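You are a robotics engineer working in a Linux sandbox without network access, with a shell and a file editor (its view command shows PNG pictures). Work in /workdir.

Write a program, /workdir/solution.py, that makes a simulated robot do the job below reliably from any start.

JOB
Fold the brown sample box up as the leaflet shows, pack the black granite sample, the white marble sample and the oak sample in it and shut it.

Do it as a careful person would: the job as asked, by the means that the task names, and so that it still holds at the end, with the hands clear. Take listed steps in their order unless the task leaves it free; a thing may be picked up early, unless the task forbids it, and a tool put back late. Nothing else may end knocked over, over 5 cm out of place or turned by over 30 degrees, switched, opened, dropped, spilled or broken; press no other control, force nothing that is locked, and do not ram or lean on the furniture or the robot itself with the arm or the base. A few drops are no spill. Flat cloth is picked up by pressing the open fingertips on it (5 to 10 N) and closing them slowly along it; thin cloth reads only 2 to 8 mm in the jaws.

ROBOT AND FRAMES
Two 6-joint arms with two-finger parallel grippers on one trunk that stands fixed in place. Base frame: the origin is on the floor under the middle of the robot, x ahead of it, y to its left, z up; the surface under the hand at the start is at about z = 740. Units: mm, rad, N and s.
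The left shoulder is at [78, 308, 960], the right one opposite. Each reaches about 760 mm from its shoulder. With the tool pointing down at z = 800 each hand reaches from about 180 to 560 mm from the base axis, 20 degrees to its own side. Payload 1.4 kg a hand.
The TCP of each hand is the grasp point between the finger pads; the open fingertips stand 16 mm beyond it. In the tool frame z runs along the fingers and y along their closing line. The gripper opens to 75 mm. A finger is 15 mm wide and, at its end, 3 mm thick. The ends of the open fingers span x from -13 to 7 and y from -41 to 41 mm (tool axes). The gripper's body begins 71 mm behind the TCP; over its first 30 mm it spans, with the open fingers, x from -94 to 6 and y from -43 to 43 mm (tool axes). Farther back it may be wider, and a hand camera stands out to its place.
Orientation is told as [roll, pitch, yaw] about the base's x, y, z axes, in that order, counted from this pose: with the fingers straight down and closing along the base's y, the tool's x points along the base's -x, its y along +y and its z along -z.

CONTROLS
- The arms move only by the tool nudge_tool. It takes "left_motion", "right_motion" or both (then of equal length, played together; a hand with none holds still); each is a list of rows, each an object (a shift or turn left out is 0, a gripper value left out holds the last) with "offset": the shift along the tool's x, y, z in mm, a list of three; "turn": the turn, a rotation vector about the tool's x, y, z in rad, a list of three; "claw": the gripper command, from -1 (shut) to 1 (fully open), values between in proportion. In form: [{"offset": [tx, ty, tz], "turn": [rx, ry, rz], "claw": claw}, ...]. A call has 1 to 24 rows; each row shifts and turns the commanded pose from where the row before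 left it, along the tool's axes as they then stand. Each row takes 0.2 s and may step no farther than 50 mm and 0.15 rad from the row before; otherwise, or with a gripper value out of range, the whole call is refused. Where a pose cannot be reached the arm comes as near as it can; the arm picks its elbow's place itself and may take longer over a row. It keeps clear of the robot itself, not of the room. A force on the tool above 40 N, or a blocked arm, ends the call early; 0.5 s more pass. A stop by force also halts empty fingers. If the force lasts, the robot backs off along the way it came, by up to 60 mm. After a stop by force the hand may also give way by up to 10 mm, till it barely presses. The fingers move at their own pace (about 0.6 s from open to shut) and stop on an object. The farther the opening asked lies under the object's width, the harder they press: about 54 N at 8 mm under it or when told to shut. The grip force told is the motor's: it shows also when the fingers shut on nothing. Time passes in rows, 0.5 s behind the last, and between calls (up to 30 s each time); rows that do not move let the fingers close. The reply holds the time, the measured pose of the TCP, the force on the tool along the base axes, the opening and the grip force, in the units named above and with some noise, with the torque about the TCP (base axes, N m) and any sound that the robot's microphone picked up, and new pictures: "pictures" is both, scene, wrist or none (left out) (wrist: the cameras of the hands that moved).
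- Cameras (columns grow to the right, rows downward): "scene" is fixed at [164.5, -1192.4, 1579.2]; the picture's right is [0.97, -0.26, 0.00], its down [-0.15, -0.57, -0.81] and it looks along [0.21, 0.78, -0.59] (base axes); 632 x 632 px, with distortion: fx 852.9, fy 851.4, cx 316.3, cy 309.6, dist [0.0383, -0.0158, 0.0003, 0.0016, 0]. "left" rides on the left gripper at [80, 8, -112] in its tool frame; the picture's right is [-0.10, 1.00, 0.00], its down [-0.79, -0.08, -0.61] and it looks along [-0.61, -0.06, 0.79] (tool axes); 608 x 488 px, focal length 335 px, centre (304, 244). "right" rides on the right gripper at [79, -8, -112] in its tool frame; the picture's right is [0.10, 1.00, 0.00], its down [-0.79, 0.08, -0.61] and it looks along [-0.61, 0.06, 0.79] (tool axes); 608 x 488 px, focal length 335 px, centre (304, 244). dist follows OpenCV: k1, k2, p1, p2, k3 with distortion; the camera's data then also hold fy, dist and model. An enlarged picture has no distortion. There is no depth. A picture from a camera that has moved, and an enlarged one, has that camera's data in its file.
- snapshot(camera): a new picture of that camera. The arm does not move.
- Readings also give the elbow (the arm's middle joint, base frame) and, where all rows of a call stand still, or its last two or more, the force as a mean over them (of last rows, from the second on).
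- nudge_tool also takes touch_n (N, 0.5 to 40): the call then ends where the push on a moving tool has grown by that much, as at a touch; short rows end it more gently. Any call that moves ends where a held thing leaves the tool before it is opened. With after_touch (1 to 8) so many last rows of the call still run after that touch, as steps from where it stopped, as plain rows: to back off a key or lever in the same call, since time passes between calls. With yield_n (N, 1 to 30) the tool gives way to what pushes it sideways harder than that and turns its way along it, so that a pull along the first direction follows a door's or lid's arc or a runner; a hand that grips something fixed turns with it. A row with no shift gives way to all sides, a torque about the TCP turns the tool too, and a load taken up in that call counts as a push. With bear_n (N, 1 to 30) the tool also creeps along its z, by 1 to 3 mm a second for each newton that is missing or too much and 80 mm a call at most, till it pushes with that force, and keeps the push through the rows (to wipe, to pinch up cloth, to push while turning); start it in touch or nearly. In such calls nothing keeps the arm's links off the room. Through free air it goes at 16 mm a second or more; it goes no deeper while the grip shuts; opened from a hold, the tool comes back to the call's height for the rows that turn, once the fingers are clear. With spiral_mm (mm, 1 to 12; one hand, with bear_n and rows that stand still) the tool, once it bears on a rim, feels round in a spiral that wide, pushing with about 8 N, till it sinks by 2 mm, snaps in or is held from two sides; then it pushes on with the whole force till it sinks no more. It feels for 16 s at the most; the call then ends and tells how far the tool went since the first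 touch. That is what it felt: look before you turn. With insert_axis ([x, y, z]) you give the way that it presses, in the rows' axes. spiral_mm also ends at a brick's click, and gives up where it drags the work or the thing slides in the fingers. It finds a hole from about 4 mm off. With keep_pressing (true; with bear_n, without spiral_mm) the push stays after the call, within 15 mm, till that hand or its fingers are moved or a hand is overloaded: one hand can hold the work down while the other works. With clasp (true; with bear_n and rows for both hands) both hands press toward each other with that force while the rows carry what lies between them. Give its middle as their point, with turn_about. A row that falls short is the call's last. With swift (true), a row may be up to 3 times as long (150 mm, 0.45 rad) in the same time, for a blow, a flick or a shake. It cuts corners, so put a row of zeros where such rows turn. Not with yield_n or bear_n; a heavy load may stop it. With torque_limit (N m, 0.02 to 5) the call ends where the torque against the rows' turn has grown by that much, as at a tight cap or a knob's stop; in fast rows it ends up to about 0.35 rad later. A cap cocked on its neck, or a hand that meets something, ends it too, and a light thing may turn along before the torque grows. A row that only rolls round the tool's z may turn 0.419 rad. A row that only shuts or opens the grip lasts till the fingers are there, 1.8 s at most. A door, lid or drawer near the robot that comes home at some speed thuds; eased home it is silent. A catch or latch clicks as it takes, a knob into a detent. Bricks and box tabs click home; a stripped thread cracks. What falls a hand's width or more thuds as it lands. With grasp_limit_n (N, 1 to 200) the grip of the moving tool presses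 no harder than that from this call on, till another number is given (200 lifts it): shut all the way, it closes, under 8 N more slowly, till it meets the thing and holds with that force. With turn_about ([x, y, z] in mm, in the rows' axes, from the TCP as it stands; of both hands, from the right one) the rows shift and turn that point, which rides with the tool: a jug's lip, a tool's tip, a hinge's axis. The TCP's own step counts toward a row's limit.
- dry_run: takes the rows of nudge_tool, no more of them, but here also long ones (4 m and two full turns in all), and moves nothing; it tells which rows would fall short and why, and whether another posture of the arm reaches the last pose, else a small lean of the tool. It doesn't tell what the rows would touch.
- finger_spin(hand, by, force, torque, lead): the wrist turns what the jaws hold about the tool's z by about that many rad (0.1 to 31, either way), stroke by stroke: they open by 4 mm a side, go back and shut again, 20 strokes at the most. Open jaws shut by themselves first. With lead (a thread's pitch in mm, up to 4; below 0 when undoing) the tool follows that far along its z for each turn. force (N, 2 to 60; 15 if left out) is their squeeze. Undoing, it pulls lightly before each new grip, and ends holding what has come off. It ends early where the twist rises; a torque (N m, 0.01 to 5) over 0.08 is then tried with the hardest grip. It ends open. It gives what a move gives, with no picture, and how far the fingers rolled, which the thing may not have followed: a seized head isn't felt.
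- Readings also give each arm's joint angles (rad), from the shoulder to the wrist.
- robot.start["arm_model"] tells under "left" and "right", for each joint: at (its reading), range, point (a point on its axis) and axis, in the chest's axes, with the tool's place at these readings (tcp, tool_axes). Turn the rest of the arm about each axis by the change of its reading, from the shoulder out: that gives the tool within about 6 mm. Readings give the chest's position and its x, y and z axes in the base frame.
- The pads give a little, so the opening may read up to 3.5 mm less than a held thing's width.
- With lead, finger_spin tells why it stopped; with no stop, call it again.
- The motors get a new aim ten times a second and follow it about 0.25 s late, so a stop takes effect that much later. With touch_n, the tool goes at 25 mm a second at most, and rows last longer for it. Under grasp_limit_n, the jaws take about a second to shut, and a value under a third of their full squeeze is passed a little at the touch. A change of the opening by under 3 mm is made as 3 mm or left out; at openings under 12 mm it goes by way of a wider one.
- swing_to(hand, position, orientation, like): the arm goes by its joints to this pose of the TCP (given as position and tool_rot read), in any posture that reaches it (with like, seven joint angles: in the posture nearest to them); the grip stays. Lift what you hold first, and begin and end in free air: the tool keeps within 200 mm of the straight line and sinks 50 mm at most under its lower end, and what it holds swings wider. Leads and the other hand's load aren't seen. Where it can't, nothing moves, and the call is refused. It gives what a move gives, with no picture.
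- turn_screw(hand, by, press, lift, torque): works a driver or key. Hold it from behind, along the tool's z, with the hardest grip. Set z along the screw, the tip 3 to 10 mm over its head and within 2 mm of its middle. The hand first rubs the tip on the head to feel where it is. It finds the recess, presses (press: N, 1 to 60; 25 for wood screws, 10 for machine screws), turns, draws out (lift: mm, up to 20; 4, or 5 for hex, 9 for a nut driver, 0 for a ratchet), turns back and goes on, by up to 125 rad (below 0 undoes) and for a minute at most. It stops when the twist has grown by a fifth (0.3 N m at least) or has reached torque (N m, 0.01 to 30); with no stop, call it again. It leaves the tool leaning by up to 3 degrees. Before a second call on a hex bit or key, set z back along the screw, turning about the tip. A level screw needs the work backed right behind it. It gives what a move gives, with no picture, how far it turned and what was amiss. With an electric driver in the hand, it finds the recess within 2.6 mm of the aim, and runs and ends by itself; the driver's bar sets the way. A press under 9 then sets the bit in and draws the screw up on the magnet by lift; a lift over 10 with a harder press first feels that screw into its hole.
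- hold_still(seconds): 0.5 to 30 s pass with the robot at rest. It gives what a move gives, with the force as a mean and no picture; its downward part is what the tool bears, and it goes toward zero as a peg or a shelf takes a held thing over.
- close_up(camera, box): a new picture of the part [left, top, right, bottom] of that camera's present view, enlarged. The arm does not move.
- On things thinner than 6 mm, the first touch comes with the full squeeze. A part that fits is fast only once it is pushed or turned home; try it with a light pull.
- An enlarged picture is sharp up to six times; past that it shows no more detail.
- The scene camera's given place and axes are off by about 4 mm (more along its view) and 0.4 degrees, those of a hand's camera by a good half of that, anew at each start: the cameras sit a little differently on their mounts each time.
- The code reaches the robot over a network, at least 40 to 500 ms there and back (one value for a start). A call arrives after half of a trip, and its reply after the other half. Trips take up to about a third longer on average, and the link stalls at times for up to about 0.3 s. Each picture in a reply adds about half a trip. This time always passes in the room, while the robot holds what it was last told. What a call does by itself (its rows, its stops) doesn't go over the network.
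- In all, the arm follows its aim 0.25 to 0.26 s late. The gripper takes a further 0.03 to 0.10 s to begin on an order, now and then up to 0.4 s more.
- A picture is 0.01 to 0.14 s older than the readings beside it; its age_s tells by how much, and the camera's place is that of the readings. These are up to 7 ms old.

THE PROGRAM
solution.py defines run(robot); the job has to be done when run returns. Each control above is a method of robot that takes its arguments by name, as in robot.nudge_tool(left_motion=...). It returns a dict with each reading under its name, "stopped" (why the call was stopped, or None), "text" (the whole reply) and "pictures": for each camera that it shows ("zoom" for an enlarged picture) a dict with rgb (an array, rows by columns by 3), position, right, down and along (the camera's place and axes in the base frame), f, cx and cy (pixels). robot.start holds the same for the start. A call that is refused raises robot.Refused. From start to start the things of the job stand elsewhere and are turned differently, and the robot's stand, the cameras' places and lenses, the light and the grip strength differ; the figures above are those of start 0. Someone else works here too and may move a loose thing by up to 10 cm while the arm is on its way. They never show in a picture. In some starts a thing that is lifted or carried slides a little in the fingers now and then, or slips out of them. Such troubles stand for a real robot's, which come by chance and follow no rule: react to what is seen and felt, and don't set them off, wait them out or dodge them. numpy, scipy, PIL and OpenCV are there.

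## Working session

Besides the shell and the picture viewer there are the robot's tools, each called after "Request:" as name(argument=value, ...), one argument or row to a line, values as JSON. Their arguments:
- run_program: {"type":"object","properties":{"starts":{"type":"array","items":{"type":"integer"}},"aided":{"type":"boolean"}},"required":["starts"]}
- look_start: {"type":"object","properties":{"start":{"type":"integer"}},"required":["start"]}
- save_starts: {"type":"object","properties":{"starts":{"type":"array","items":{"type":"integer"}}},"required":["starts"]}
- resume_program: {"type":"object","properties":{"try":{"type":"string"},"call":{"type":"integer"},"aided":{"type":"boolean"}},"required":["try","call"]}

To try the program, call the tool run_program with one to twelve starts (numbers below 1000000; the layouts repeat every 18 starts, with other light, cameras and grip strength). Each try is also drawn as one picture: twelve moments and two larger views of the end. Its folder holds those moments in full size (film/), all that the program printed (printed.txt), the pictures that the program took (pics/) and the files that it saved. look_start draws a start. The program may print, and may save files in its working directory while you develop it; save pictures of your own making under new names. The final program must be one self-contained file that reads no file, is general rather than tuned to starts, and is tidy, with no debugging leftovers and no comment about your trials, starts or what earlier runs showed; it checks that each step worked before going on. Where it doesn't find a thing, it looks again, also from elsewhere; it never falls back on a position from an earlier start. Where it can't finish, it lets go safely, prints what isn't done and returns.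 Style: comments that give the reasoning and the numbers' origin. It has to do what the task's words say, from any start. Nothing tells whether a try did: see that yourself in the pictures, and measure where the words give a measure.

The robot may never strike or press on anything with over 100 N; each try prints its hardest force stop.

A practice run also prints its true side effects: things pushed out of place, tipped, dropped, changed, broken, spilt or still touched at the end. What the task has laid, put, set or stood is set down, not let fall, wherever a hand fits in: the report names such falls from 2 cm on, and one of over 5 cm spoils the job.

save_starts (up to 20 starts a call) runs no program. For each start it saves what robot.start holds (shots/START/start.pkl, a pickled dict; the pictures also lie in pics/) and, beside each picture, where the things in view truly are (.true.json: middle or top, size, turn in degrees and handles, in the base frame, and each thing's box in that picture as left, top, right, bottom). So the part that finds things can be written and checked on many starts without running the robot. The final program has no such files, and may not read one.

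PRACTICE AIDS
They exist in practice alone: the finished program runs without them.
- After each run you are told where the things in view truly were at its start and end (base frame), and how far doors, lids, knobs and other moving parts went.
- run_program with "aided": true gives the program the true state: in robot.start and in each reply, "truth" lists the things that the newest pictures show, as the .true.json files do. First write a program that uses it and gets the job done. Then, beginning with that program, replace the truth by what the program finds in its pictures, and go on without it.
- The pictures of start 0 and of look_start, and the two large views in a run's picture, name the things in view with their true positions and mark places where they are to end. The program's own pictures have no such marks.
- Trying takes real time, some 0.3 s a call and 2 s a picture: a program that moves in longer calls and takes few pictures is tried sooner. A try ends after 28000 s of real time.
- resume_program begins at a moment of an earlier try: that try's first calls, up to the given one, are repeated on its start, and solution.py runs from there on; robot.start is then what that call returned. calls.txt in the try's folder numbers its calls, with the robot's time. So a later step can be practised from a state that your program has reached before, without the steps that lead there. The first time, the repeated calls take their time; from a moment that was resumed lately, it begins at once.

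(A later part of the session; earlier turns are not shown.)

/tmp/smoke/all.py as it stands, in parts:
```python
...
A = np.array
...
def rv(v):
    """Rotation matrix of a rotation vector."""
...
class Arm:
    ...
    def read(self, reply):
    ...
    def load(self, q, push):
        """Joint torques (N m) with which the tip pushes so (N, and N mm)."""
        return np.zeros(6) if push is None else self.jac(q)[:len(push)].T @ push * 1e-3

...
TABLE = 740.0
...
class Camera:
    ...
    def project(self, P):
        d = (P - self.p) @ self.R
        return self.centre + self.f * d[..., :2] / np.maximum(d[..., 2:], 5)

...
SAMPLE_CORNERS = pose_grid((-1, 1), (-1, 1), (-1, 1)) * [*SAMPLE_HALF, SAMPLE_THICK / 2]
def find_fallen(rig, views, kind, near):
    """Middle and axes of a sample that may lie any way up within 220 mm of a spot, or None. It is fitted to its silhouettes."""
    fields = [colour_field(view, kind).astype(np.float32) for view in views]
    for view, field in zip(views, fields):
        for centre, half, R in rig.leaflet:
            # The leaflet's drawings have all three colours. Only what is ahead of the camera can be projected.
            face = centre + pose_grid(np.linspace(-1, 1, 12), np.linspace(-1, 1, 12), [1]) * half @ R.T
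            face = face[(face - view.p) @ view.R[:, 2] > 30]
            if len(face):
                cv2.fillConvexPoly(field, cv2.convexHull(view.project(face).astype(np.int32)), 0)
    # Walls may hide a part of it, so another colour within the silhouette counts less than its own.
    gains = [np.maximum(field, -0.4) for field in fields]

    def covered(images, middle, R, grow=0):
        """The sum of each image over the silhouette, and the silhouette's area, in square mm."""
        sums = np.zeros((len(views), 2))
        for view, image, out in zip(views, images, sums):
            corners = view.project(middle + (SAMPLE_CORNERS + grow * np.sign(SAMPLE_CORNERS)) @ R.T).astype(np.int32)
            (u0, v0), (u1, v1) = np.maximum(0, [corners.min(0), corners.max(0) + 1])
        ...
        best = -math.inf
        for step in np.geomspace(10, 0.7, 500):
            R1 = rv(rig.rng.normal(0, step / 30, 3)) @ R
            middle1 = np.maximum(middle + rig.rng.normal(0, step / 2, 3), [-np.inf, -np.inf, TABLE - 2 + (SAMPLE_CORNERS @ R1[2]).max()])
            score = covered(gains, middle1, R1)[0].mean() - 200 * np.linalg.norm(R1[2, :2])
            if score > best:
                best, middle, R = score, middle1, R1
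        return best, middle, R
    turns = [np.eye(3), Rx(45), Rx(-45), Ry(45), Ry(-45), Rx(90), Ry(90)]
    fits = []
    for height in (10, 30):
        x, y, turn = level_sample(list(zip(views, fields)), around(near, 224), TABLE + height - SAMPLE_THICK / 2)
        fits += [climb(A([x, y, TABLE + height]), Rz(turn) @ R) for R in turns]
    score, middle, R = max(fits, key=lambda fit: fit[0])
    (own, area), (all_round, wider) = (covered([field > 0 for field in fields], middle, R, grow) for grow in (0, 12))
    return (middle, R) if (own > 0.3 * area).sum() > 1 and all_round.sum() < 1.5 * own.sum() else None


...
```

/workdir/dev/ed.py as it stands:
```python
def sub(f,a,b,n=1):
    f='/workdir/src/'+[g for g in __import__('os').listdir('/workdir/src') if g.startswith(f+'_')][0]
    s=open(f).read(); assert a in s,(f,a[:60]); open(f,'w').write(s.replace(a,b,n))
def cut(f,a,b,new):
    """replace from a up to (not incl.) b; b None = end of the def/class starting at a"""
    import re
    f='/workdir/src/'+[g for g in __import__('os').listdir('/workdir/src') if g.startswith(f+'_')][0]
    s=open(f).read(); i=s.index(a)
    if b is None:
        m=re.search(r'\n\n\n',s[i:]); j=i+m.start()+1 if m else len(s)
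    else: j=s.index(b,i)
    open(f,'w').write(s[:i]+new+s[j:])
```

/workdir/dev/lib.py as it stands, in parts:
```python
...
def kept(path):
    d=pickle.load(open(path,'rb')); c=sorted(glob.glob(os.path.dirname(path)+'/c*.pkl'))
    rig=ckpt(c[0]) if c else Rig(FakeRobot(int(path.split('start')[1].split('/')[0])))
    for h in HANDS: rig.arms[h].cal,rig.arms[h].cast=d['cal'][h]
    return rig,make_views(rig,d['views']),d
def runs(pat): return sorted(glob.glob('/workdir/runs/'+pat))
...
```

View /workdir/dev/a.png

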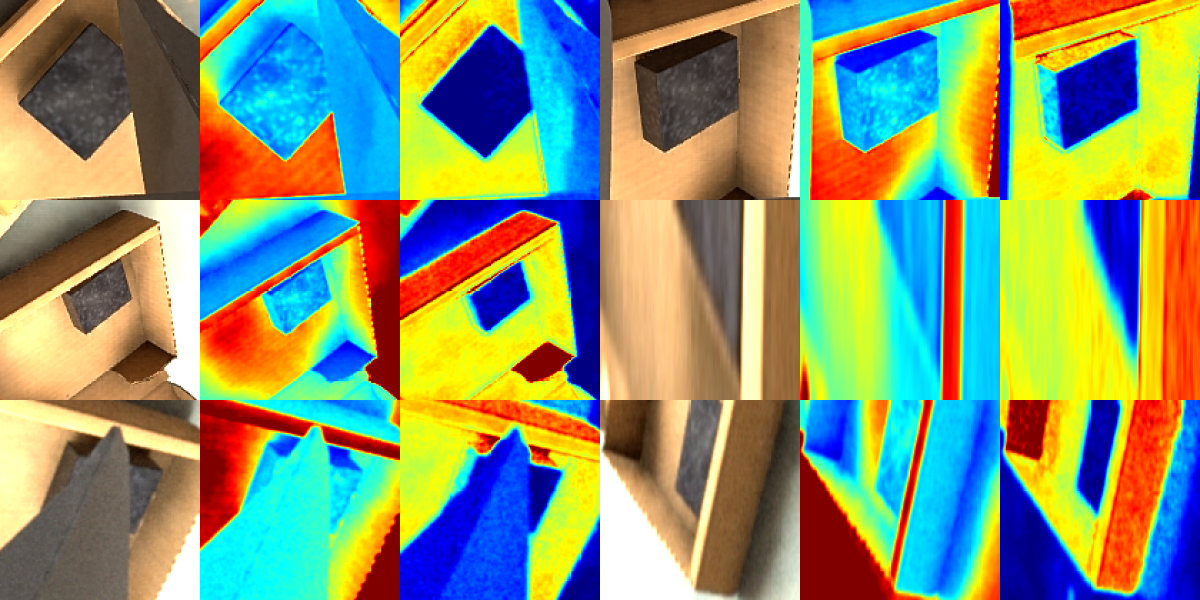

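```bash
cd /workdir && cat src/h_track.py src/d_box.py
```

```text
# ---------------------------------------------------------------- keeping track of the box
SLACK = np.r_[1.5, 1.5, 1.5, np.radians([0.4, 0.4, 0.4])]
OWN_SLACK = np.r_[0.3, 0.3, 1.5, np.radians([0.3, 0.3, 0.1])]


def spread_of(loose, pose=(10, 10, 3)):
    return np.r_[pose, [(loose[name][1] - loose[name][0]) / 4 if name in loose else 1.0 for name in NAMES]]


def agreement(views, box, panels):
    """How well the pictures show these panels' edges, and how much brown the whole box covers (25 pixels count as an edge point)."""
    score = 0
    for view in views:
        shape = np.zeros_like(view.open)
        for origin, axes, panel in zip(box.origins, box.axes, PANELS.values()):
            cv2.fillConvexPoly(shape, view.project(origin + panel.outline @ axes[:, :2].T).astype(np.int32), 1)
        score += Edges(view, box, panels).support().sum() + cv2.mean(view.card, shape)[0] * cv2.countNonZero(shape) / 25
    return score


def outline_share(view, box):
    """The share of the box's outline against the table that a picture shows where it should be."""
    e = Edges(view, box)
    hits = e.support()[e.seen & ~e.backed] > 0
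    return (hits.sum() + 4) / (len(hits) + 5)


def fit_from(views, box, loose, reach, capture):
    """The box as the pictures show it, if it has slid by up to reach and its loose creases {name: (from, to)} have moved."""
    for view in views:
        view.p, view.R = view.home
    wide = [name for name in loose if np.ptp(loose[name]) > 45]
    known = ~MOVES_WITH[:, [NAMES.index(name) for name in wide]].any(1)
    step = max(6, reach / 8)
    shifts, turns = np.arange(-reach, reach + 1, step), np.linspace(-1, 1, 2 * int(reach / step) + 1) * reach / 3
    pose = search(outline_parts(views, box, known), box.pose + pose_grid(shifts, shifts, turns), step, 150)[0]
    box = refine(views, Box(pose, box.angles), spread_of({}), [SLACK] * len(views), np.geomspace(capture, 3, 4).round(), known)[0]
    chained = [(PANELS[name].parent, name) for name in wide if PANELS[name].parent in wide]
    for names in chained + [(name,) for name in loose] * min(2, len(loose)):
        angles = pose_grid(*(np.arange(loose[name][0], loose[name][1] + 1, 3 if len(names) == 1 else 7) for name in names))
        box = max((box.folded(dict(zip(names, each))) for each in angles), key=lambda b: agreement(views, b, MOVES_WITH[:, NAMES.index(names[0])]))
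    return refine(views, box, spread_of(loose), [SLACK] * len(views), (4, 3, 2.5, 2.5))[0]


def fit_box(views, expected, loose):
    """The best of several fits that search ever more widely, and the share of its outline that each picture shows."""
    fits = []
    for reach, capture, good in ((24, 6, 0.93), (48, 12, 0.85), (120, 9, 0.5), (240, 12, 0)):
        box = fit_from(views, expected, loose, reach, capture)
        fits.append((box, [outline_share(view, box) for view in views], [(view.p, view.R) for view in views]))
        if min(fits[-1][1]) > good:
            break
    box, shares, cameras = max(fits, key=lambda fit: sum(fit[1]))
    for view, camera in zip(views, cameras):
        view.p, view.R = camera
    return box, shares


def information(camera, box):
    """What a picture tells of the box's pose and creases, given that the camera's own place is a little uncertain."""
    e = Edges(camera, box)
    J, K = (part / (2.5 * e.noise()[:, None]) for part in e.slopes())
    return J.T @ J - J.T @ K @ np.linalg.solve(K.T @ K + np.diag(SLACK ** -2), K.T @ J)


def doubt(H, loose):
    """How many times over the box is less well known than is needed: 1.5 mm, 0.6 degrees, and 1.5 degrees at a crease."""
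    sigma = np.sqrt(np.diag(np.linalg.inv(H + np.diag(spread_of(loose) ** -2))))
    return np.log(np.maximum(1, sigma / np.r_[1.5, 1.5, 0.6, [1.5] * len(NAMES)])).sum()


def best_view(rig, box, views, loose):
    """A picture (in a list) from where it adds most to the others, for the least travel."""
    H = sum(information(view, box) for view in views)
    target = np.mean([box.o] + [box.on(name, PANELS[name].length / 2) for name in loose], axis=0)
    still = [name for name, moves in zip(NAMES, MOVES_WITH[:, [NAMES.index(name) for name in loose]].any(1)) if not moves]
    blocks = box.blocks() + [part for t in np.linspace(0, 1, 5)
                             for part in box.folded({name: np.interp(t, (0, 1), loose[name]) for name in loose}).blocks(still)]
    options = []
    for h, arm in rig.arms.items():
        q = viewpoints(rig, h, target, (230, 400), blocks, 55)
        way = (np.abs(q - arm.aim) * PACE).max(1) + 500 * (rig.gap(h, q, 75, fixed=False) < 20)
        for k in np.argsort(way * rig.rng.uniform(0.3, 1, len(q)))[:25]:
            camera = Camera(rig, h, q[k])
            alike = any(np.linalg.norm(camera.p - view.p) < 100 for view in views)
            options.append((doubt(H + information(camera, box), loose) + way[k] / 1500 + alike, h, q[k]))
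    for cost, h, q in sorted(options, key=lambda option: option[0])[:6]:
        for view in look_from(rig, h, [q], blocks):
            return [view]
    return []


def look(rig, expected, loose, hands=()):
    """Find out how the box stands after a move that should have left it as expected."""
    fixed = LATCHED if rig.clicked else {}
    rig.box = expected = expected.folded(fixed)
    rig.loose = loose = {name: limits for name, limits in loose.items() if name not in fixed}
    box, views, shares = expected, [View(rig, h) for h in hands], [0]
    for attempt in range(4):
        views += best_view(rig, box, views, loose)
        if len(views) > 1:
            box, shares = fit_box(views, expected, loose)
            if min(shares) > 0.85 and doubt(sum(information(view, box) for view in views), loose) < 0.3 + 0.6 * len(loose):
                break
            if attempt and np.mean(shares) < 0.85:
                loose = {name: (max(0, angle - 22), angle + 22) for name, angle in expected.angles.items()
                         if name != "base" and name not in fixed} | loose
            if np.mean(shares) < 0.6:
                box = expected
    if np.mean(shares) < 0.6:
        raise Failed("the box isn't to be seen as it should be")
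    rig.box, rig.loose = Box(box.pose, expected.angles | {name: max(0, box.angles[name]) for name in loose}), {}
    return rig.box


def glance(rig, h, loose):
    """A last look from the hand that hovers over its work: it finds the box as that hand's own fingers will meet it."""
    view = View(rig, h)
    box = refine([view], rig.box, spread_of({}, (2, 2, 0.5)), [OWN_SLACK], (12, 8, 5, 3, 2.5))[0]
    if outline_share(view, box) < 0.7 and not rig.rechecked:
        before = rig.box.pose
        rig.rechecked = np.linalg.norm((look(rig, rig.box, {}, [h]).pose - before) * [1, 1, 3]) < 6
        raise Moved
    rig.rechecked, rig.loose = False, loose
    rig.box = Box(box.pose, rig.box.angles)
    return rig.box


# ---------------------------------------------------------------- the box
# Box frame: origin on the table under the middle of the base, y toward the front wall, x away from the robot.
CARD = 3.0
SHAPES = {  # name: parent, middle of the crease, way out from it, outline; all as they lie in the flat blank
    "base": (None, (0, 0), (0, 1), [(-91.5, -81.5), (91.5, -81.5), (91.5, 81.5), (-91.5, 81.5)]),
    "front": ("base", (0, 81.5), (0, 1), [(-92.5, 81.5), (92.5, 81.5), (92.5, 128.5), (-92.5, 128.5)]),
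    "top": ("front", (0, 128.5), (0, 1), [(-88.2, 128.5), (88.2, 128.5), (88.2, 135.5), (-88.2, 135.5)]),
    "inner": ("top", (0, 135.5), (0, 1), [(-88.2, 135.5), (88.2, 135.5), (85.4, 181.3), (-85.4, 181.3)]),
    "back": ("base", (0, -81.5), (0, -1), [(-91, -128.5), (91, -128.5), (91, -81.5), (-91, -81.5)]),
    "lid": ("back", (0, -128.5), (0, -1), [(-86.8, -281.8), (86.8, -281.8), (86.8, -128.5), (-86.8, -128.5)]),
    "flap": ("lid", (0, -281.8), (0, -1), [(-70, -319.6), (70, -319.6), (81.5, -281.8), (-81.5, -281.8)]),
    "far side": ("base", (91.5, 0), (1, 0), [(91.5, -78.5), (138, -78.5), (138, 78.5), (91.5, 78.5)]),
    "far front ear": ("far side", (115, 78), (0, 1), [(94.6, 78), (136, 78), (136, 119), (126, 138.8), (94.6, 138.8)]),
    "far back ear": ("far side", (115, -78), (0, -1), [(94.6, -131.5), (126, -131.5), (136, -112.5), (136, -78), (94.6, -78)]),
    "far wing": ("lid", (86.5, -205), (1, 0), [(86.5, -275), (125, -259.8), (125, -177.3), (119.3, -165.6), (110.3, -150.5),
                                               (102, -140.5), (93.3, -135.2), (86.5, -135)]),
}
for _name, (_parent, _at, _out, _outline) in list(SHAPES.items()):
    if "far" in _name:
        SHAPES[_name.replace("far", "near")] = (_parent.replace("far", "near"), (-_at[0], _at[1]), (-_out[0], _out[1]),
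                                                [(-x, y) for x, y in _outline[::-1]])


class Panel:
    """A panel's own axes: u out from its crease, v along the crease, w the way it folds (the face inside the box)."""

    def __init__(self, name):
        self.parent, at, out, outline = SHAPES[name]
        self.at = A([*at, CARD / 2])
        self.axes = np.c_[A([*out, 0.0]), A([-out[1], out[0], 0.0]), EZ]
        self.outline = (A(outline) - at) @ self.axes[:2, :2]
        self.lo, self.hi = self.outline.min(0), self.outline.max(0)
        self.length = self.hi[0]


PANELS = {name: Panel(name) for name in SHAPES}
NAMES = list(PANELS)
SIDES, WINGS = ("far side", "near side"), ("far wing", "near wing")
EARS = ("far back ear", "near back ear", "far front ear", "near front ear")
LATCHED = {"front": 89.4, "top": 88, "inner": 91.5, "far side": 89, "near side": 89, "far front ear": 90, "near front ear": 90}


class Box:
    """Where the box stands (x, y, turn in degrees) and how far each crease is folded."""

    def __init__(self, pose, angles=None):
        self.pose = A(pose, float)
        self.angles = {name: 0.0 for name in PANELS} | (angles or {})
        self.o, self.R = A([pose[0], pose[1], TABLE]), Rz(pose[2])
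        self.frames = {}
        for name, panel in PANELS.items():
            if panel.parent:
                o, R = self.frames[panel.parent]
                parent = PANELS[panel.parent]
                o, R = o + R @ ((panel.at - parent.at) @ parent.axes), R @ parent.axes.T
            else:
                o, R = self.o + panel.at, self.R
            self.frames[name] = o, R @ panel.axes @ Ry(-self.angles[name])
        self.origins, self.axes = (A(part) for part in zip(*self.frames.values()))

    def folded(self, angles):
        return Box(self.pose, self.angles | angles)

    def at(self, x, y, z=0.0):
        return self.o + self.R @ [x, y, z]

    def on(self, name, u, v=0.0, w=0.0):
        o, R = self.frames[name]
        return o + R @ [u, v, w]

    def blocks(self, without=()):
        """The panels that stand up from the table."""
        out = []
        for name, panel in PANELS.items():
            if name not in without and self.on(name, panel.length)[2] > TABLE + 8:
                out.append(block(self.on(name, *(panel.lo + panel.hi) / 2), [*(panel.hi - panel.lo) / 2, CARD / 2], self.frames[name][1]))
        return out
```

```bash
cd /workdir && cat src/f_survey.py
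```

```text
# ---------------------------------------------------------------- the first look round
def rest_pose(rig, h):
    arm = rig.arms[h]
    return arm.ik(A([270, 380 * arm.side, 900.0]), Rz(20 * arm.side) @ DOWN)[0]


def park(rig, h, blocks):
    withdraw(rig, h)
    rig.travel(h, rest_pose(rig, h), blocks=blocks, rest=0)


def move_to(rig, h, q, claw, blocks, rest=1, stay=False):
    """Take an arm to a posture; the other arm makes room first if it is in the way, unless it is to stay."""
    withdraw(rig, h)
    if not stay and rig.gap(h, np.linspace(rig.arms[h].aim, q, 9)[2:], 75, fixed=False).min() < 15:
        if np.abs(rig.arms[other(h)].aim - rest_pose(rig, other(h))).max() > 0.1:
            park(rig, other(h), blocks)
    rig.travel(h, q, claw, blocks, rest)


def look_from(rig, h, postures, blocks=()):
    """A picture (in a list) from the first of these postures to which there is a way."""
    for q in postures:
        try:
            move_to(rig, h, q, 1.0, blocks, rest=2)
        except Failed:
            continue
        return [View(rig, h)]
    return []


def high_views(rig, h, aside):
    arm, views = rig.arms[h], []
    for inward, pitch in ((0, 0), (45, 0), (40, 28), (0, 28)):
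        turn = Rz(-arm.side * (inward + aside) - 8 * (h == "right"))
        q, room = arm.ik(arm.base + turn @ [255 + pitch, 0, 0] + np.arange(30, -60, -5)[:, None] * EZ, turn @ Ry(-pitch) @ DOWN)
        views += look_from(rig, h, [q[np.argmax(room > 0.05)]])
    return views


def close_views(rig, h, box, taken):
    """Pictures of the blank from postures that differ as much as they can from one another."""
    views = []
    beyond = [block([footprint(box)[:, 0].max() + 510, 0, TABLE], [500, 2000, 270])]
    for y in (60, -40, -200, 60, -120, 0):
        q = viewpoints(rig, h, box.at(0, y), (230, 340), beyond)
        if len(q):
            apart = np.linalg.norm((q[:, None] - A([view.q for view in taken + views])) * [1, 1, 1, 1, 1.5, 0.6], axis=2).min(1)
            views += look_from(rig, h, q[np.argsort(-apart)[len(q) // 10:][:3]], beyond)
    return views


def colour_cast(views):
    """The table's warmth and green in one camera: it makes the lower of two peaks as far apart as table and card."""
    warmth, green = np.hstack([A([v.warmth, v.green])[:, (v.open > 0) & (v.light > 90)] for v in views])
    count = cv2.GaussianBlur(np.histogram(warmth, 200, (-0.5, 1.5))[0].astype(float), (1, 0), 0, sigmaY=3)[:, 0]
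    apart = round(100 * CARD_OVER_TABLE)
    table = (count[:-apart] * count[apart:]).argmax() / 100 - 0.495
    return A([table, np.percentile(green[np.abs(warmth - table) < 0.15], 70)])


def fingertips(views):
    """Where the open fingers' tips are (tool axes) and where they show: the fingers are what never looks brown."""
    brown, view, found = np.max([v.brown for v in views], axis=0), views[0], []
    R = view.arm.true(view.q)[1]
    for side in (1, -1):
        tip = A([4.8, side * (view.width / 2 + 2), 0])
        u, v = view.project(view.tip + R @ tip).astype(int)
        window = brown[v - 25:v + 30, u - 40:u + 40]
        if np.median(window) > 40:
            finger = window < 0.55 * np.median(window)
            labels = cv2.connectedComponents(finger.astype(np.uint8))[1]
            rows, columns = np.nonzero(labels == np.bincount(labels[finger], minlength=1).argmax())
            if rows.min() > 0:
                found.append((tip, A([u - 39.5 + columns[rows < rows.min() + 3].mean(), v - 25 + rows.min()])))
    return found


FLAT = np.r_[np.full(3, 1e-3), np.full(len(NAMES), 1e-3)]


def outline_parts(views, box, panels=ALL):
    """The box's outline against the table, in its own frame, for search()."""
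    parts = []
    for view in views:
        e = Edges(view, box, panels)
        parts.append((view, view.card, (e.P[~e.backed] - box.o) @ box.R + TABLE * EZ, e.N[~e.backed] @ box.R))
    return parts


def locate_camera(view, box, rough):
    """Move a view's camera to where the flat blank puts it. Gives how many edge points fit (0 if too few) and the information matrix."""
    if rough:
        poses = box.pose + pose_grid(range(-48, 49, 12), range(-48, 49, 12), range(-9, 10, 3))
        seen = Box(search(outline_parts([view], box), poses, 12, 200)[0])
        turn = math.radians(box.pose[2] - seen.pose[2]) * EZ
        view.move(box.o + rv(turn) @ (view.tip - seen.o) - view.tip, turn)
        refine([view], box, FLAT, [np.r_[15, 15, 15, 0.05, 0.05, 0.05]], (20, 14, 10))
    H = refine([view], box, FLAT, [np.r_[8, 8, 8, 0.03, 0.03, 0.03]], (7, 5, 3, 2.5, 2.5))[1]
    e = Edges(view, box)
    hits = e.support(1.5)[e.seen & ~e.backed] > 0
    return hits.sum() * (hits.sum() > (70 if rough else 40) and hits.mean() > 0.8), H[-6:, -6:]


def find_blank(views):
    """The blank's pose. From afar it looks much the same end for end, so both ways round are fitted closely."""
    parts = outline_parts(views, Box([400, 0, 0]))
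    first = search(parts, pose_grid(range(150, 701, 30), range(-500, 501, 30), range(-180, 180, 10)), 28, 200)[0]
    reverse = np.r_[Box(first).at(0, -135)[:2], first[2] - 180 * np.sign(first[2] + 1e-3)]
    second = search(parts, reverse + pose_grid(range(-60, 61, 15), range(-60, 61, 15), range(-10, 11, 5)), 14, 200)[0]
    fits = []
    for pose in (first, second):
        fits.append(sum(locate_camera(view, Box(pose), True)[0] for view in views))
        for view in views:
            view.place()
    return Box((first, second)[np.argmax(fits)]) if max(fits) else None


CAL_SIGMA = np.r_[np.radians([0.7, 1, 1, 2.2, 2, 2]), 2.3, 2.3, 2.3, np.radians([0.25] * 3), 0.5, 0.7, 0.7, 2.7, 2.7, 2.7, np.radians([0.45] * 3)]


def calibrate(rig, views, box, rough):
    """Fit both arms' joint offsets, sag and camera mounts, and the blank's pose, to where the blank puts the cameras."""
    tips = {h: fingertips([v for v in views if v.arm.name == h]) for h in HANDS}
    shots = []
    for view in views:
        fitting, H = locate_camera(view, box, rough)
        if fitting:
            scatter = np.linalg.inv(H + 1e-6 * np.eye(6)) + np.diag([0.6] * 3 + [0.002] * 3) ** 2
            shots.append((view, np.linalg.cholesky(np.linalg.inv(scatter)).T))

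    def misfit(x):
        cal, turn = dict(zip(HANDS, x[:-3].reshape(2, -1))), Rz(x[-1])
        out = []
        for view, weight in shots:
            arm = view.arm
            p, R = arm.camera(*arm.true(view.q, cal[arm.name]), cal[arm.name])
            p, R = (p - box.o - [*x[-3:-1], 0]) @ turn + box.o, turn.T @ R @ view.R.T
            out.append(weight @ np.r_[p + R @ (view.tip - view.p) - view.tip, logr(R)])
        for h in HANDS:
            p, R = rig.arms[h].camera(np.zeros(3), np.eye(3), cal[h])
            for tip, pixel in tips[h]:
                d = (tip - p) @ R
                out.append((views[0].centre + views[0].f * d[:2] / d[2] - pixel) / 1.2)
        return np.concatenate(out + [x[:-3] / np.tile(CAL_SIGMA, 2), x[-3:] / 50])
    fit = least_squares(misfit, np.r_[rig.arms["left"].cal, rig.arms["right"].cal, 0, 0, 0], loss="soft_l1", f_scale=2.0, x_scale=np.r_[CAL_SIGMA, CAL_SIGMA, 1, 1, 1], ftol=1e-4)
    rig.arms["left"].cal, rig.arms["right"].cal = fit.x[:-3].reshape(2, -1)
    for view in views:
        view.place()
    fitting = [view for (view, weight), misses in zip(shots, fit.fun[:6 * len(shots)].reshape(-1, 6)) if np.abs(misses).max() < 5]
    return Box(box.pose + fit.x[-3:]), fitting
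```

```bash
cd /workdir && cat src/k_stance.py src/l_site.py; grep -n "def viewpoints" -A22 src/*.py | head -5
```

```text
# ---------------------------------------------------------------- choosing how to stand
# Points along the four edges of the shut fingers from the tips up (measured in close-ups).
SHUT_FINGERS = A([(x, side * np.interp(d, [0, 26, 65], [3, 6.3, 20]), -d)
                  for d in np.arange(0, 50, 0.5) for x in (6.5, -6.2 - 0.87 * d) for side in (1, -1)])


def lowest(R):
    """How far the middle of the fingertips stands over their lowest corner."""
    return 6.4 * np.abs(R[..., 2, 0]) + 3 * np.abs(R[..., 2, 1])


def against(box, name, u, v, R):
    """Where the shut fingertips are when they lie behind (u, v) of a panel and touch its outer face or its edge."""
    panel = PANELS[name]
    P = SHUT_FINGERS @ np.swapaxes(R, -1, -2) @ box.frames[name][1] + [u, v, 0]
    behind = (P[..., 0] <= panel.length) & (P[..., 1] >= panel.lo[1]) & (P[..., 1] <= panel.hi[1])
    return box.on(name, u, v, -CARD / 2) - (P[..., 2] * behind).max(-1)[..., None] * box.frames[name][1][:, 2]


def strain(rig, h, q, room, width, blocks=(), near=(), press=0):
    """Cost of arm postures: joints near their limits, a nearly straight elbow, and little room to the body, the table and the panels."""
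    floor = block([0, 0, TABLE - 50], [2000, 2000, 50])
    gap = np.minimum(rig.gap(h, q, width, (), blocks), rig.gap(h, q, width, (), [floor, *near], fingers=False))
    if press:
        gap = np.minimum(gap, rig.gap(h, rig.arms[h].pressing(q, press), width, ()) + 5)
    return (400 * np.maximum(0, 0.2 - room) + 2000 * np.maximum(0, 0.03 - room) + 70 * np.maximum(0, 1 - q[..., 2])
            + 2 * np.maximum(0, 15 - gap) + 20 * np.maximum(0, 3 - gap))


AWKWARD = 100


def whim(rig, n):
    """A little chance in the costs of n options, which grows with each setback: what has failed is then tried another way."""
    return 5 * min(rig.setbacks, 4) * rig.rng.uniform(0, 1, n)


def stance(rig, path, tools, own, spots, blocks, near, width=0.0, hold_width=60.0):
    """Choose the hand that works, which of the ways (path and tools, with their own costs) it takes, and where and how the other holds.

    blocks are kept clear of the working fingers too, near only of the rest of that hand.
    """
    spot, turn, tilt = pose_grid(range(len(spots)), range(0, 360, 15), (-30, -15, 0, 15, 30)).T
    Rh = rots(EZ, turn) @ rots(EY, tilt) @ DOWN
    ph = spots[spot.astype(int)] + lowest(Rh)[:, None] * EZ
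    # The holding fingers stand 30 mm to either side: card that overhangs the table would tip up under them.
    footing = 4 * np.maximum(0, 50 - look_up(rig.firm, ph)) + 2 * np.maximum(0, 65 - look_up(rig.clear, ph))
    own, best = own + whim(rig, len(own)), (math.inf,)
    for h in HANDS:
        arm, mate = rig.arms[h], rig.arms[other(h)]
        q, room = arm.ik(path, tools)
        ways = np.argsort(own + 400 * np.maximum(0, 0.2 - room.min(1)))[:80]
        q, cost = q[ways], own[ways] + strain(rig, h, q[ways], room[ways], width, blocks, near).max(1)
        qh, room = mate.ik(ph, Rh)
        holds = np.flatnonzero(room >= min(0.1, room.max()))
        hold = (footing + 0.3 * np.abs(tilt))[holds] + strain(rig, mate.name, qh[holds], room[holds], hold_width, [*blocks, *near], press=16)
        qh = A([qh[holds], mate.pressing(qh[holds], 16)])
        for i in np.argsort(cost)[:40]:
            fair, crowded = np.flatnonzero(cost[i] + hold < best[0]), np.zeros(len(holds))
            for posture in q[i]:
                if len(fair):
                    gap = rig.gap(mate.name, qh[:, fair], hold_width, [(posture, width)], fixed=False).min(0)
                    crowded[fair] = np.maximum(crowded[fair], 0.5 * np.maximum(0, 40 - gap) + 20 * np.maximum(0, 10 - gap))
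                    fair = fair[cost[i] + hold[fair] + crowded[fair] < best[0]]
            if len(fair):
                k = fair[np.argmin((hold + crowded)[fair])]
                best = cost[i] + hold[k] + crowded[k], h, ways[i], (ph[holds[k]], Rh[holds[k]])
    return best


def patch(box, name, us, vs):
    """Places on a flat panel for the holding hand."""
    return A([box.on(name, u, v, CARD / 2) for u in us for v in vs])


def leaning(e, lean, tilt, flip):
    """Jaws closing along e; the tool's top leans toward e by lean, and about e by tilt."""
    return rv(cross(EZ, e) * math.radians(lean)) @ rv(e * math.radians(tilt)) @ np.c_[cross(e * flip, -EZ), e * flip, -EZ]


def choose(rig, options, poses, cost, width, blocks=(), near=(), hands=HANDS, press=0, lift=0):
    """The hand and the option whose poses strain the arm least."""
    table = [poses(*option) for option in options]
    p, R = A([[p for p, R in row] for row in table]), A([[R for p, R in row] for row in table])
    if lift:
        p, R = np.concatenate([p, p[:, [0, -1]] + lift * EZ], 1), np.concatenate([R, R[:, [0, -1]]], 1)
    own, best = A([cost(*option) for option in options]) + whim(rig, len(options)), None
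    for h in hands:
        q, room = rig.arms[h].ik(p, R)
        total = own + strain(rig, h, q, room, width, blocks, near, press).max(1)
        if best is None or total.min() < best[0]:
            best = total.min(), h, options[total.argmin()], q[total.argmin()]
    return best


# ---------------------------------------------------------------- where to work
def footprint(box):
    return np.vstack([np.linspace(box.on(name, *a), box.on(name, *b), 2 + int(np.linalg.norm(b - a) / 30))[1:]
                      for name, panel in PANELS.items() for a, b in zip(panel.outline, np.roll(panel.outline, 1, 0))])


def job(hands, table, own, feet, press=0):
    """What a job costs for a stack of poses of the box. table: for each way to do it, the tool's poses in the box's frame."""
    def cost(rig, poses):
        p = placed(poses, A([[p for p, R in row] for row in table]))
        R = np.einsum("bij,okjl->bokil", rots(EZ, poses[:, 2]), A([[R for p, R in row] for row in table]))
        best = np.full(len(poses), 500.0)
        for h in hands:
            q, room = rig.arms[h].ik(p, R)
            rough = own + 400 * np.maximum(0, 0.2 - room).max(-1)
            fair = np.nonzero(rough < np.minimum(70, rough.min(1, keepdims=True) + 15))
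            np.minimum.at(best, fair[0], own[fair[1]] + strain(rig, h, q[fair], room[fair], 70, press=press).max(-1))
        return best + 3 * np.maximum(0, 15 - look_up(rig.firm, placed(poses, feet)).min(1))
    return cost


def anywhere(rig, poses):
    return np.zeros(len(poses))


def stroke_job(name):
    o, Rp = Box([0, 0, 0]).frames[name]
    e = Rp[:, 0]
    options = [(v, tilt, flip) for v in (-15, 15) for tilt in (-10, 0, 10) for flip in (1, -1)]
    table = [[(o + v * Rp[:, 1] - 20 * e + flip * R[:, 1] * w / 2 + 2 * EZ, R)
              for R, w in ((leaning(e, 4, tilt, flip), 75), (leaning(e, -42, tilt, flip), 50))] for v, tilt, flip in options]
    return job(HANDS, table, A([0.9 * abs(tilt) for v, tilt, flip in options]), A([o - 35 * e, o - 10 * e]), 20)


def upright_job(side):
    box = Box([0, 0, 0], {side: 80})
    table = [[(p + lift * EZ, R) for lift in (0, 55)] for p, R in (wall_grip(box, side, -3, *grip) for grip in GRIPS)]
    return job(HANDS, table, A([0.3 * abs(tilt) for v, tilt, flip in GRIPS]), A([[0, 0, TABLE]]))


def pack_job():
    options = [(tilt * flip, flip) for tilt in (0, -20) for flip in (1, -1)]
    table = [[(A([*place, TABLE + z]), leaning(EY, 0, *o)) for place, z in zip(PLACES.values(), (10, 80, 80))] for o in options]
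    return job(["left"], table, A([0.5 * abs(tilt) for tilt, flip in options]), A([[0, 0, TABLE]]))


def both_hands(x, y, turn, skew=(0, 0)):
    """A job for two hands: the ranges of the box's pose in which stance() finds room for both arms."""
    def cost(rig, poses):
        lo, hi = A([x, y, turn]).T
        skewed = poses - np.outer((poses[:, :2] - [350, 0]) @ skew, EZ)
        feet = placed(poses, pose_grid((-65, 65), (-80, 80), [TABLE]))
        return (np.abs(skewed - np.clip(skewed, lo, hi)) @ [1, 1, 3] + 0.07 * np.maximum(0, -80 - poses[:, 1])
                + 3 * np.maximum(0, 10 - look_up(rig.firm, feet).min(1)))
    return cost


EARS_JOB = both_hands((350, 390), (-205, 30), (-11, -4), (0, 0.035))
ROLL_JOB = both_hands((290, 415), (-200, 60), (6, 14), (0.1, -0.03))
LID_JOB = both_hands((320, 430), (-200, 75), (0, 12))


def site(rig, box, job, effort, later, turn, elsewhere):
    """The pose of the box, not far from its present one, from which a job (and if cheaply, the later ones) is best done."""
    edge = footprint(Box([0, 0, 0], box.angles))
    now = look_up(rig.clear, placed(box.pose[None], edge)).min()

    def ranked(d):
        d = np.vstack([np.zeros(3), d if turn else d[d[:, 2] == 0]])
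        cost = 0.03 * np.linalg.norm(d * [1, 1, 3], axis=1) + 8 * d.any(1) + 40 * elsewhere * (np.linalg.norm(d * [1, 1, 3], axis=1) < 30)
        for t in (1, 0.75, 0.5, 0.25):
            way = placed(box.pose + t * d, edge)
            cost = cost + 3 * np.maximum(0, 50 - look_up(rig.firm, way.mean(1)))
            cost = cost + 2 * np.maximum(0, (15 if t == 1 else min(now, 8)) - look_up(rig.clear, way).min(1)) * d.any(1)
            d, cost = d[cost < cost.min() + 60], cost[cost < cost.min() + 60]
        for weight, limit, each in [(1, 500, job)] + [(0.3, 30, each) for each in later]:
            cost = cost + weight * np.minimum(each(rig, box.pose + d), limit)
            keep = np.argsort(cost)[:600]
            d, cost = d[keep], cost[keep]
        return d, cost
    coarse = ranked(pose_grid(range(-180, 181, 20), range(-360, 361, 30), np.arange(-90, 91, 7.5)))[0]
    fine = coarse[:4, None] + pose_grid((-10, 0, 10), range(-20, 21, 10), (-2.5, 0, 2.5))
    tried = []
    for d, cost in zip(*ranked(np.vstack([coarse[:200], *fine]))):
        if len(tried) == 20 or tried and cost > min(tried)[0]:
            break
        if all(np.linalg.norm((d - before) * [1, 1, 4]) > 22 for total, *before in tried):
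            tried.append((cost + max(0, effort(Box(box.pose + d, box.angles)) - 30), *d))
    return box.pose + min(tried)[1:]
src/e_vis.py:231:def viewpoints(rig, h, target, distances, blocks, steepest=45, n=2500):
src/e_vis.py-232-    """Postures from which a hand's camera has the target in the part of its picture that the fingers leave free."""
src/e_vis.py-233-    arm, rng = rig.arms[h], rig.rng
src/e_vis.py-234-    ray = A([-sind(20), 0, cosd(20)])
src/e_vis.py-235-    R = rots(EZ, rng.uniform(0, 360, n)) @ rots(EY, steepest * rng.uniform(0, 1, n) ** 0.5) @ rots(EZ, rng.uniform(0, 360, n)) @ DOWN @ Ry(20)
```

```bash
cd /workdir && sed -n 74,240p src/e_vis.py
```

```text
def placed(poses, P):
    """Points of a thing at the origin, for each of a stack of poses (x, y, degrees)."""
    flat = P.reshape(-1, 3) @ np.swapaxes(rots(EZ, poses[:, 2]), 1, 2) + (poses * [1, 1, 0])[:, None]
    return flat.reshape(len(poses), *P.shape)


def search(parts, poses, step, size):
    """The pose at which outlines best part a colour from its surroundings, from coarse to fine, and its score.

    parts: (view, field that is +1 on the colour and -1 off it, outline points, their outward normals).
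    """
    while True:
        score = 0
        for view, field, P, N in parts:
            k = max(1, int(step / 6))
            points = np.vstack([P[::k] - step * N[::k], P[::k] + step * N[::k]])
            signs = np.repeat([k, -k], len(points) // 2)
            score = score + np.concatenate([view.at(field, placed(some, points)) @ signs
                                            for some in np.array_split(poses, 1 + len(poses) // 1000)])
        if step < 4:
            return poses[score.argmax()], score.max()
        step /= 2
        near = pose_grid(*[(-1, 0, 1)] * 3) * [step, step, math.degrees(step / size)]
        poses = np.unique((poses[np.argsort(-score)[:int(4 * step)], None] + near).reshape(-1, 3).round(3), axis=0)


# ---------------------------------------------------------------- seeing the box
def edge_points():
    """Every 6 mm round each panel: the panel, the panel whose crease this is (0 at a cut edge), place, outward normal."""
    rows = []
    for k, (name, panel) in enumerate(PANELS.items()):
        creases = [(j, p) for j, p in enumerate(PANELS.values()) if p.parent == name or (j == k and p.parent)]
        for a, b in zip(panel.outline, np.roll(panel.outline, -1, 0)):
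            length, t = np.linalg.norm(b - a), unit(b - a)
            n = A([t[1], -t[0]]) * np.sign(A([t[1], -t[0]]) @ (a - panel.outline.mean(0)))
            for s in np.linspace(3, length - 3, max(1, int(length / 6))):
                u, v = a + s * t
                crease = 0
                for j, p in creases:
                    uj, vj, _ = (panel.at + panel.axes @ [u, v, 0] - p.at) @ p.axes
                    if abs(uj) < 0.8 and p.lo[1] < vj < p.hi[1]:
                        crease = j
                tab = name == "inner" and n[0] > 0.9 and 33.5 < abs(v) < 67
                rows.append((k, crease, u + 3.2 * tab, v, 0, *n, 0))
    rows = A(rows)
    return rows[:, 0].astype(int), rows[:, 1].astype(int), rows[:, 2:5], rows[:, 5:]


def half_planes(outline):
    hull = cv2.convexHull(outline.astype(np.float32))[:, 0].astype(float)
    t = unit(np.roll(hull, -1, 0) - hull)
    n = np.c_[t[:, 1], -t[:, 0]]
    n *= np.sign(dot(n, hull - hull.mean(0)))[:, None]
    return np.resize(np.c_[n, -dot(n, hull)], (8, 3))


def lineage(name):
    return [name] + lineage(PANELS[name].parent) if PANELS[name].parent else []


EDGE_PANEL, EDGE_CREASE, EDGE_AT, EDGE_OUT = edge_points()
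ALL = np.full(len(NAMES), True)
BOUNDS = A([half_planes(panel.outline) for panel in PANELS.values()])
MOVES_WITH = A([[crease in lineage(name) for crease in NAMES] for name in NAMES])


def first_hit(box, eye, P, own):
    """How far along the rays from the eye to P (1 at P) a panel other than their own is met; inf if none is."""
    e = np.einsum("kij,ki->kj", box.axes, eye - box.origins)[:, None]
    d = (P - eye) @ box.axes
    t = -e[..., 2] / (d[..., 2] + 1e-9)
    hit = e + t[..., None] * d
    hit[..., 2] = 1
    inside = ((hit @ np.swapaxes(BOUNDS, 1, 2)).max(-1) < 0.5) & (t > 0)
    inside[own, np.arange(len(P))] = False
    return np.where(inside, t, np.inf).min(0)


class Edges:
    """The edge points of some panels (a mask) as a view should show them."""

    def __init__(self, view, box, panels=ALL):
        i = np.nonzero(panels[EDGE_PANEL])[0]
        self.view, self.box, self.panel = view, box, EDGE_PANEL[i]
        axes = box.axes[self.panel]
        middle = box.origins[self.panel] + np.einsum("nij,nj->ni", axes, EDGE_AT[i])
        self.N, normal, ray = np.einsum("nij,nj->ni", axes, EDGE_OUT[i]), axes[..., 2], middle - view.p
        aside = unit(cross(cross(normal, self.N), ray))
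        aside *= np.sign(dot(aside, self.N))[:, None]
        self.backed = first_hit(box, view.p, middle + 5 * aside, self.panel) < np.inf
        # Against the table the brown ends with the face that is turned to the camera, for a cut edge is dark.
        dark_line = self.backed & (dot(self.N, ray) < 0)
        self.P = middle - (CARD / 2 * np.sign(dot(normal, ray)) * ~dark_line)[:, None] * normal
        self.uv = view.project(self.P)
        self.n = unit(view.project(self.P + aside) - self.uv)
        self.within = A([self.P - 3 * self.N, self.P - 3 * self.N - 3 * aside])
        covered = first_hit(box, view.p, self.P - aside, self.panel) < 1 - 4 / np.linalg.norm(ray, axis=1)
        crease = EDGE_CREASE[i] > 0
        self.seen = ~covered & ~(crease & self.backed) & (view.at(view.open, self.P + 3 * aside) > 0) & (view.at(view.open, self.P - 3 * aside) > 0)

    def match(self, reach):
        """For the seen points: the strongest step in brown within reach (pixels), and how far out it lies."""
        uv, n, view = self.uv[self.seen], self.n[self.seen], self.view
        s = np.arange(-reach - 1, reach + 1.01, 0.5)
        q = (uv[:, None] + s[:, None] * n[:, None] - 0.5)[..., ::-1].transpose(2, 0, 1)
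        backed = self.backed[self.seen, None]
        value = np.where(backed, *(map_coordinates(field, q, order=1, mode="nearest") for field in (view.light, view.brown)))
        step, s = (value[:, :-4] - value[:, 4:]) / (value.max(1, keepdims=True).clip(0) + 25), s[2:-2]
        step = np.where(backed, 0.7 * np.abs(step), step) * map_coordinates(view.open, q, order=0)[:, 2:-2]
        step *= 1 - 0.3 * (s / reach) ** 2
        best = step.max(1)
        w = np.maximum(0, step - 0.6 * best[:, None]) * (np.abs(s - s[step.argmax(1)][:, None]) < 2)
        return best, dot(w, s) / (w.sum(1) + 1e-9)

    def support(self, reach=2.5):
        """For each point: up to 1 where the picture shows the edge, below 0 where it doesn't or shows no card."""
        out = 2.0 * np.minimum(self.view.at(self.view.card, self.within).max(0), 0)
        out[self.seen] += np.clip(self.match(reach)[0] / 0.08 - 1, -1, 1)
        return out

    def slopes(self):
        """How the seen points move outward in the picture with the box's pose and creases, and with the camera's place."""
        view, box = self.view, self.box
        P, uv, normal = self.P[self.seen], self.uv[self.seen], self.n[self.seen]
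        G = np.c_[normal * view.f, -dot(normal, uv - view.centre)] @ view.R.T / ((P - view.p) @ view.R[:, 2:])
        creases = dot(cross(P[:, None] - box.origins, G[:, None]), -box.axes[..., 1]) * MOVES_WITH[self.panel[self.seen]]
        return np.c_[G[:, :2], np.radians(np.c_[cross(P - box.o, G)[:, 2], creases])], -np.c_[G, cross(P - view.tip, G)]

    def noise(self):
        return np.where(self.backed[self.seen], 3.0, 1.0)


def refine(views, box, spread, slack, reaches=(6, 4, 3, 2.5, 2.5), panels=ALL):
    """Fit the box to the pictures' edges (Gauss-Newton). Gives the box and the information matrix of the pictures.

    spread: how far its pose and its angles may be off; slack: how far each camera may be. The cameras stay where it puts them.
    """
    prior = np.concatenate([spread, *slack]) ** -2.0
    x, n = np.zeros(len(prior)), len(spread)
    start = np.r_[box.pose, list(box.angles.values())]
    for reach in reaches:
        H, g = np.zeros((len(x), len(x))), -prior * x
        for k, view in enumerate(views):
            e = Edges(view, box, panels)
            strength, off = e.match(reach)
            J = np.zeros((len(off), len(x)))
            J[:, :n], J[:, n + 6 * k:n + 6 * k + 6] = e.slopes()
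            w = (strength > 0.07) / (e.noise() ** 2 + (off / max(0.6, reach / 4)) ** 2)
            H, g = H + (J.T * w) @ J, g + J.T @ (w * off)
        step = np.linalg.solve(H + np.diag(prior), g)
        x += step
        box = Box((start + x[:n])[:3], dict(zip(NAMES, (start + x[:n])[3:])))
        for k, view in enumerate(views):
            view.move(*step[n + 6 * k:n + 6 * k + 6].reshape(2, 3))
    return box, H


def viewpoints(rig, h, target, distances, blocks, steepest=45, n=2500):
    """Postures from which a hand's camera has the target in the part of its picture that the fingers leave free."""
    arm, rng = rig.arms[h], rig.rng
    ray = A([-sind(20), 0, cosd(20)])
    R = rots(EZ, rng.uniform(0, 360, n)) @ rots(EY, steepest * rng.uniform(0, 1, n) ** 0.5) @ rots(EZ, rng.uniform(0, 360, n)) @ DOWN @ Ry(20)
    eye = target - rng.uniform(*distances, (n, 1)) * (R @ ray)
    tip = eye - R @ arm.cam_p
    q, room = arm.ik(tip, R)
    q = q[(room > 0.1) & (tip[:, 2] > TABLE + 70) & (q[:, 1] > -0.43) & (q[:, 2] < 2.35)]
    return q[rig.gap(h, q, 75, (), [block([0, 0, TABLE], [2000, 2000, 30]), *blocks]) > 25]
```

```bash
cd /workdir && python3 - <<'E'
exec(open('dev/ed.py').read())
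cut('g','    # Walls may hide a part of it','    turns = [np.eye(3)','''    own, foreign = [np.maximum(field, 0) for field in fields], [np.maximum(-field, 0) for field in fields]

    def covered(images, corners):
        """The sum of each image over the silhouette of these corners, and the silhouette's area, in square mm."""
        sums = np.zeros((len(views), 2))
        for view, image, out in zip(views, images, sums):
            pixels = view.project(corners).astype(np.int32)
            (u0, v0), (u1, v1) = np.maximum(0, [pixels.min(0), pixels.max(0) + 1])
            part = image[v0:v1, u0:u1]
            if part.size:
                mask = cv2.fillConvexPoly(np.zeros(part.shape, np.uint8), cv2.convexHull(pixels - [u0, v0]), 1) > 0
                out += A([part[mask].sum(), mask.sum()]) * ((corners.mean(0) - view.p) @ view.R[:, 2] / view.f) ** 2
        return sums.T

    def merit(middle, R):
        # Walls may hide a part of it and throw their brown on its sides, so another colour counts little there.
        corners = middle + SAMPLE_CORNERS @ R.T
        top = corners[SAMPLE_CORNERS[:, 2] * math.copysign(1, R[2, 2]) > 0]
        return (covered(own, corners) - 0.1 * covered(foreign, corners) - 0.3 * covered(foreign, top))[0].mean() - 300 * np.linalg.norm(R[2, :2])

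    def climb(middle, R):
        best = -math.inf
        for step in np.geomspace(10, 0.7, 500):
            R1 = rv(rig.rng.normal(0, step / 30, 3)) @ R
            middle1 = np.maximum(middle + rig.rng.normal(0, step / 2, 3), [-np.inf, -np.inf, TABLE - 2 + (SAMPLE_CORNERS @ R1[2]).max()])
            score = merit(middle1, R1)
            if score > best:
                best, middle, R = score, middle1, R1
        return best, middle, R
''')
cut('g','    (own, area), (all_round',None,'''    (inside, area), (all_round, wider) = (covered(own, middle + (SAMPLE_CORNERS + grow * np.sign(SAMPLE_CORNERS)) @ R.T) for grow in (0, 12))
    return (middle, R) if (inside > 0.3 * area).sum() > 1 and all_round.sum() < 1.5 * inside.sum() else None
''')
E
cat > dev/t.py <<'E'
exec(open('/workdir/dev/lib.py').read())
for f in runs('07[6-9]*/v*_fallen.pkl')+runs('07[6-9]*/v*_sample.pkl'):
    d=pickle.load(open(f,'rb'))
    if len(d['views'])<2: continue
    rig,views,d=kept(f)
    kind=d['sample']; t=[t for n,t in d['things'].items() if n.startswith(kind)][0]
    near=d['near'] if 'near' in d else A([*d['args'][0].mean(0),740])
    t0=time.time(); r=find_fallen(rig,views,kind,near)
    print(f[14:36],kind,len(views),r and (r[0],np.degrees(np.arcsin(np.abs(r[1][2,:2])))),t['centre'],t.get('tilt'),'%.1fs'%(time.time()-t0))
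E
python3 dev/t.py | sed 's/array//g' | head -40
```

```text
079_start100/v0605_fal black 3 (([360.6, -62.1, 750. ]), ([0.1, 3.7])) [366.0, -47.0, 753.0] 0 2.8s
079_start100/v0608_fal black 4 (([359.8, -62.1, 751.2]), ([0.2, 7.2])) [366.0, -47.0, 753.0] 0 3.6s
079_start103/v0605_fal black 3 (([336.7, -26.3, 749.8]), ([1. , 1.5])) [350.0, -31.0, 753.0] 180 2.8s
079_start103/v0608_fal black 4 (([336.3, -26.3, 749.9]), ([0. , 1.1])) [350.0, -31.0, 753.0] 180 3.6s
079_start107/v0735_fal oak 3 (([449.9,  97.9, 797.3]), ([0.5, 1.1])) [448.0, 100.0, 800.0] 4 2.9s
079_start107/v0739_fal oak 4 (([450.5,  98.4, 796.5]), ([0.1, 0.2])) [448.0, 100.0, 800.0] 4 3.6s
079_start94/v0763_fall black 3 (([362.7,   9.1, 753.5]), ([0.1, 8.5])) [358.0, 13.0, 753.0] 0 2.5s
079_start94/v0767_fall black 4 (([362.4,   8.8, 752.4]), ([0.4, 9.9])) [358.0, 13.0, 753.0] 0 3.2s
079_start97/v0656_fall oak 3 (([324.2, -82.4, 769.5]), ([0.9, 3. ])) [330.0, -76.0, 773.0] 0 2.7s
079_start97/v0659_fall oak 4 (([325.1, -82.8, 767.8]), ([1.3, 2.5])) [330.0, -76.0, 773.0] 0 3.5s
077_start73/v0557_samp black 2 (([400.8,  23.1, 748.5]), ([0.7, 0.2])) [390.0, 35.0, 753.0] 0 1.8s
077_start77/v0854_samp black 2 (([401.8, 119.1, 748.3]), ([0.2, 0.4])) [408.0, 113.0, 762.0] 0 1.9s
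077_start77/v0911_samp oak 2 (([533. , 109.8, 748.7]), ([0.6, 0.1])) [539.0, 95.0, 758.0] 17 1.7s
077_start77/v0920_samp oak 2 (([532.3, 106.7, 749.3]), ([0.8, 2. ])) [539.0, 95.0, 758.0] 17 1.8s
077_start77/v0929_samp oak 2 None [539.0, 95.0, 758.0] 17 1.8s
077_start77/v0935_samp oak 2 (([530.7, 105. , 749.5]), ([2.8, 0.2])) [539.0, 95.0, 758.0] 17 1.7s
077_start77/v0945_samp oak 2 (([529.6, 105.8, 750. ]), ([2.9, 1. ])) [539.0, 95.0, 758.0] 17 1.8s
077_start77/v0954_samp oak 2 (([529.2, 108. , 748.6]), ([0.7, 0.5])) [539.0, 95.0, 758.0] 17 1.8s
077_start77/v0960_samp oak 2 None [539.0, 95.0, 758.0] 17 1.6s
077_start77/v0966_samp oak 2 None [539.0, 95.0, 758.0] 17 1.6s
077_start77/v0973_samp oak 2 (([532. , 106.6, 754.6]), ([9.7, 3.8])) [539.0, 95.0, 758.0] 17 1.6s
077_start81/v0625_samp black 2 (([300.9, 148.6, 749.8]), ([2.6, 0.3])) [313.0, 155.0, 762.0] 0 1.8s
```

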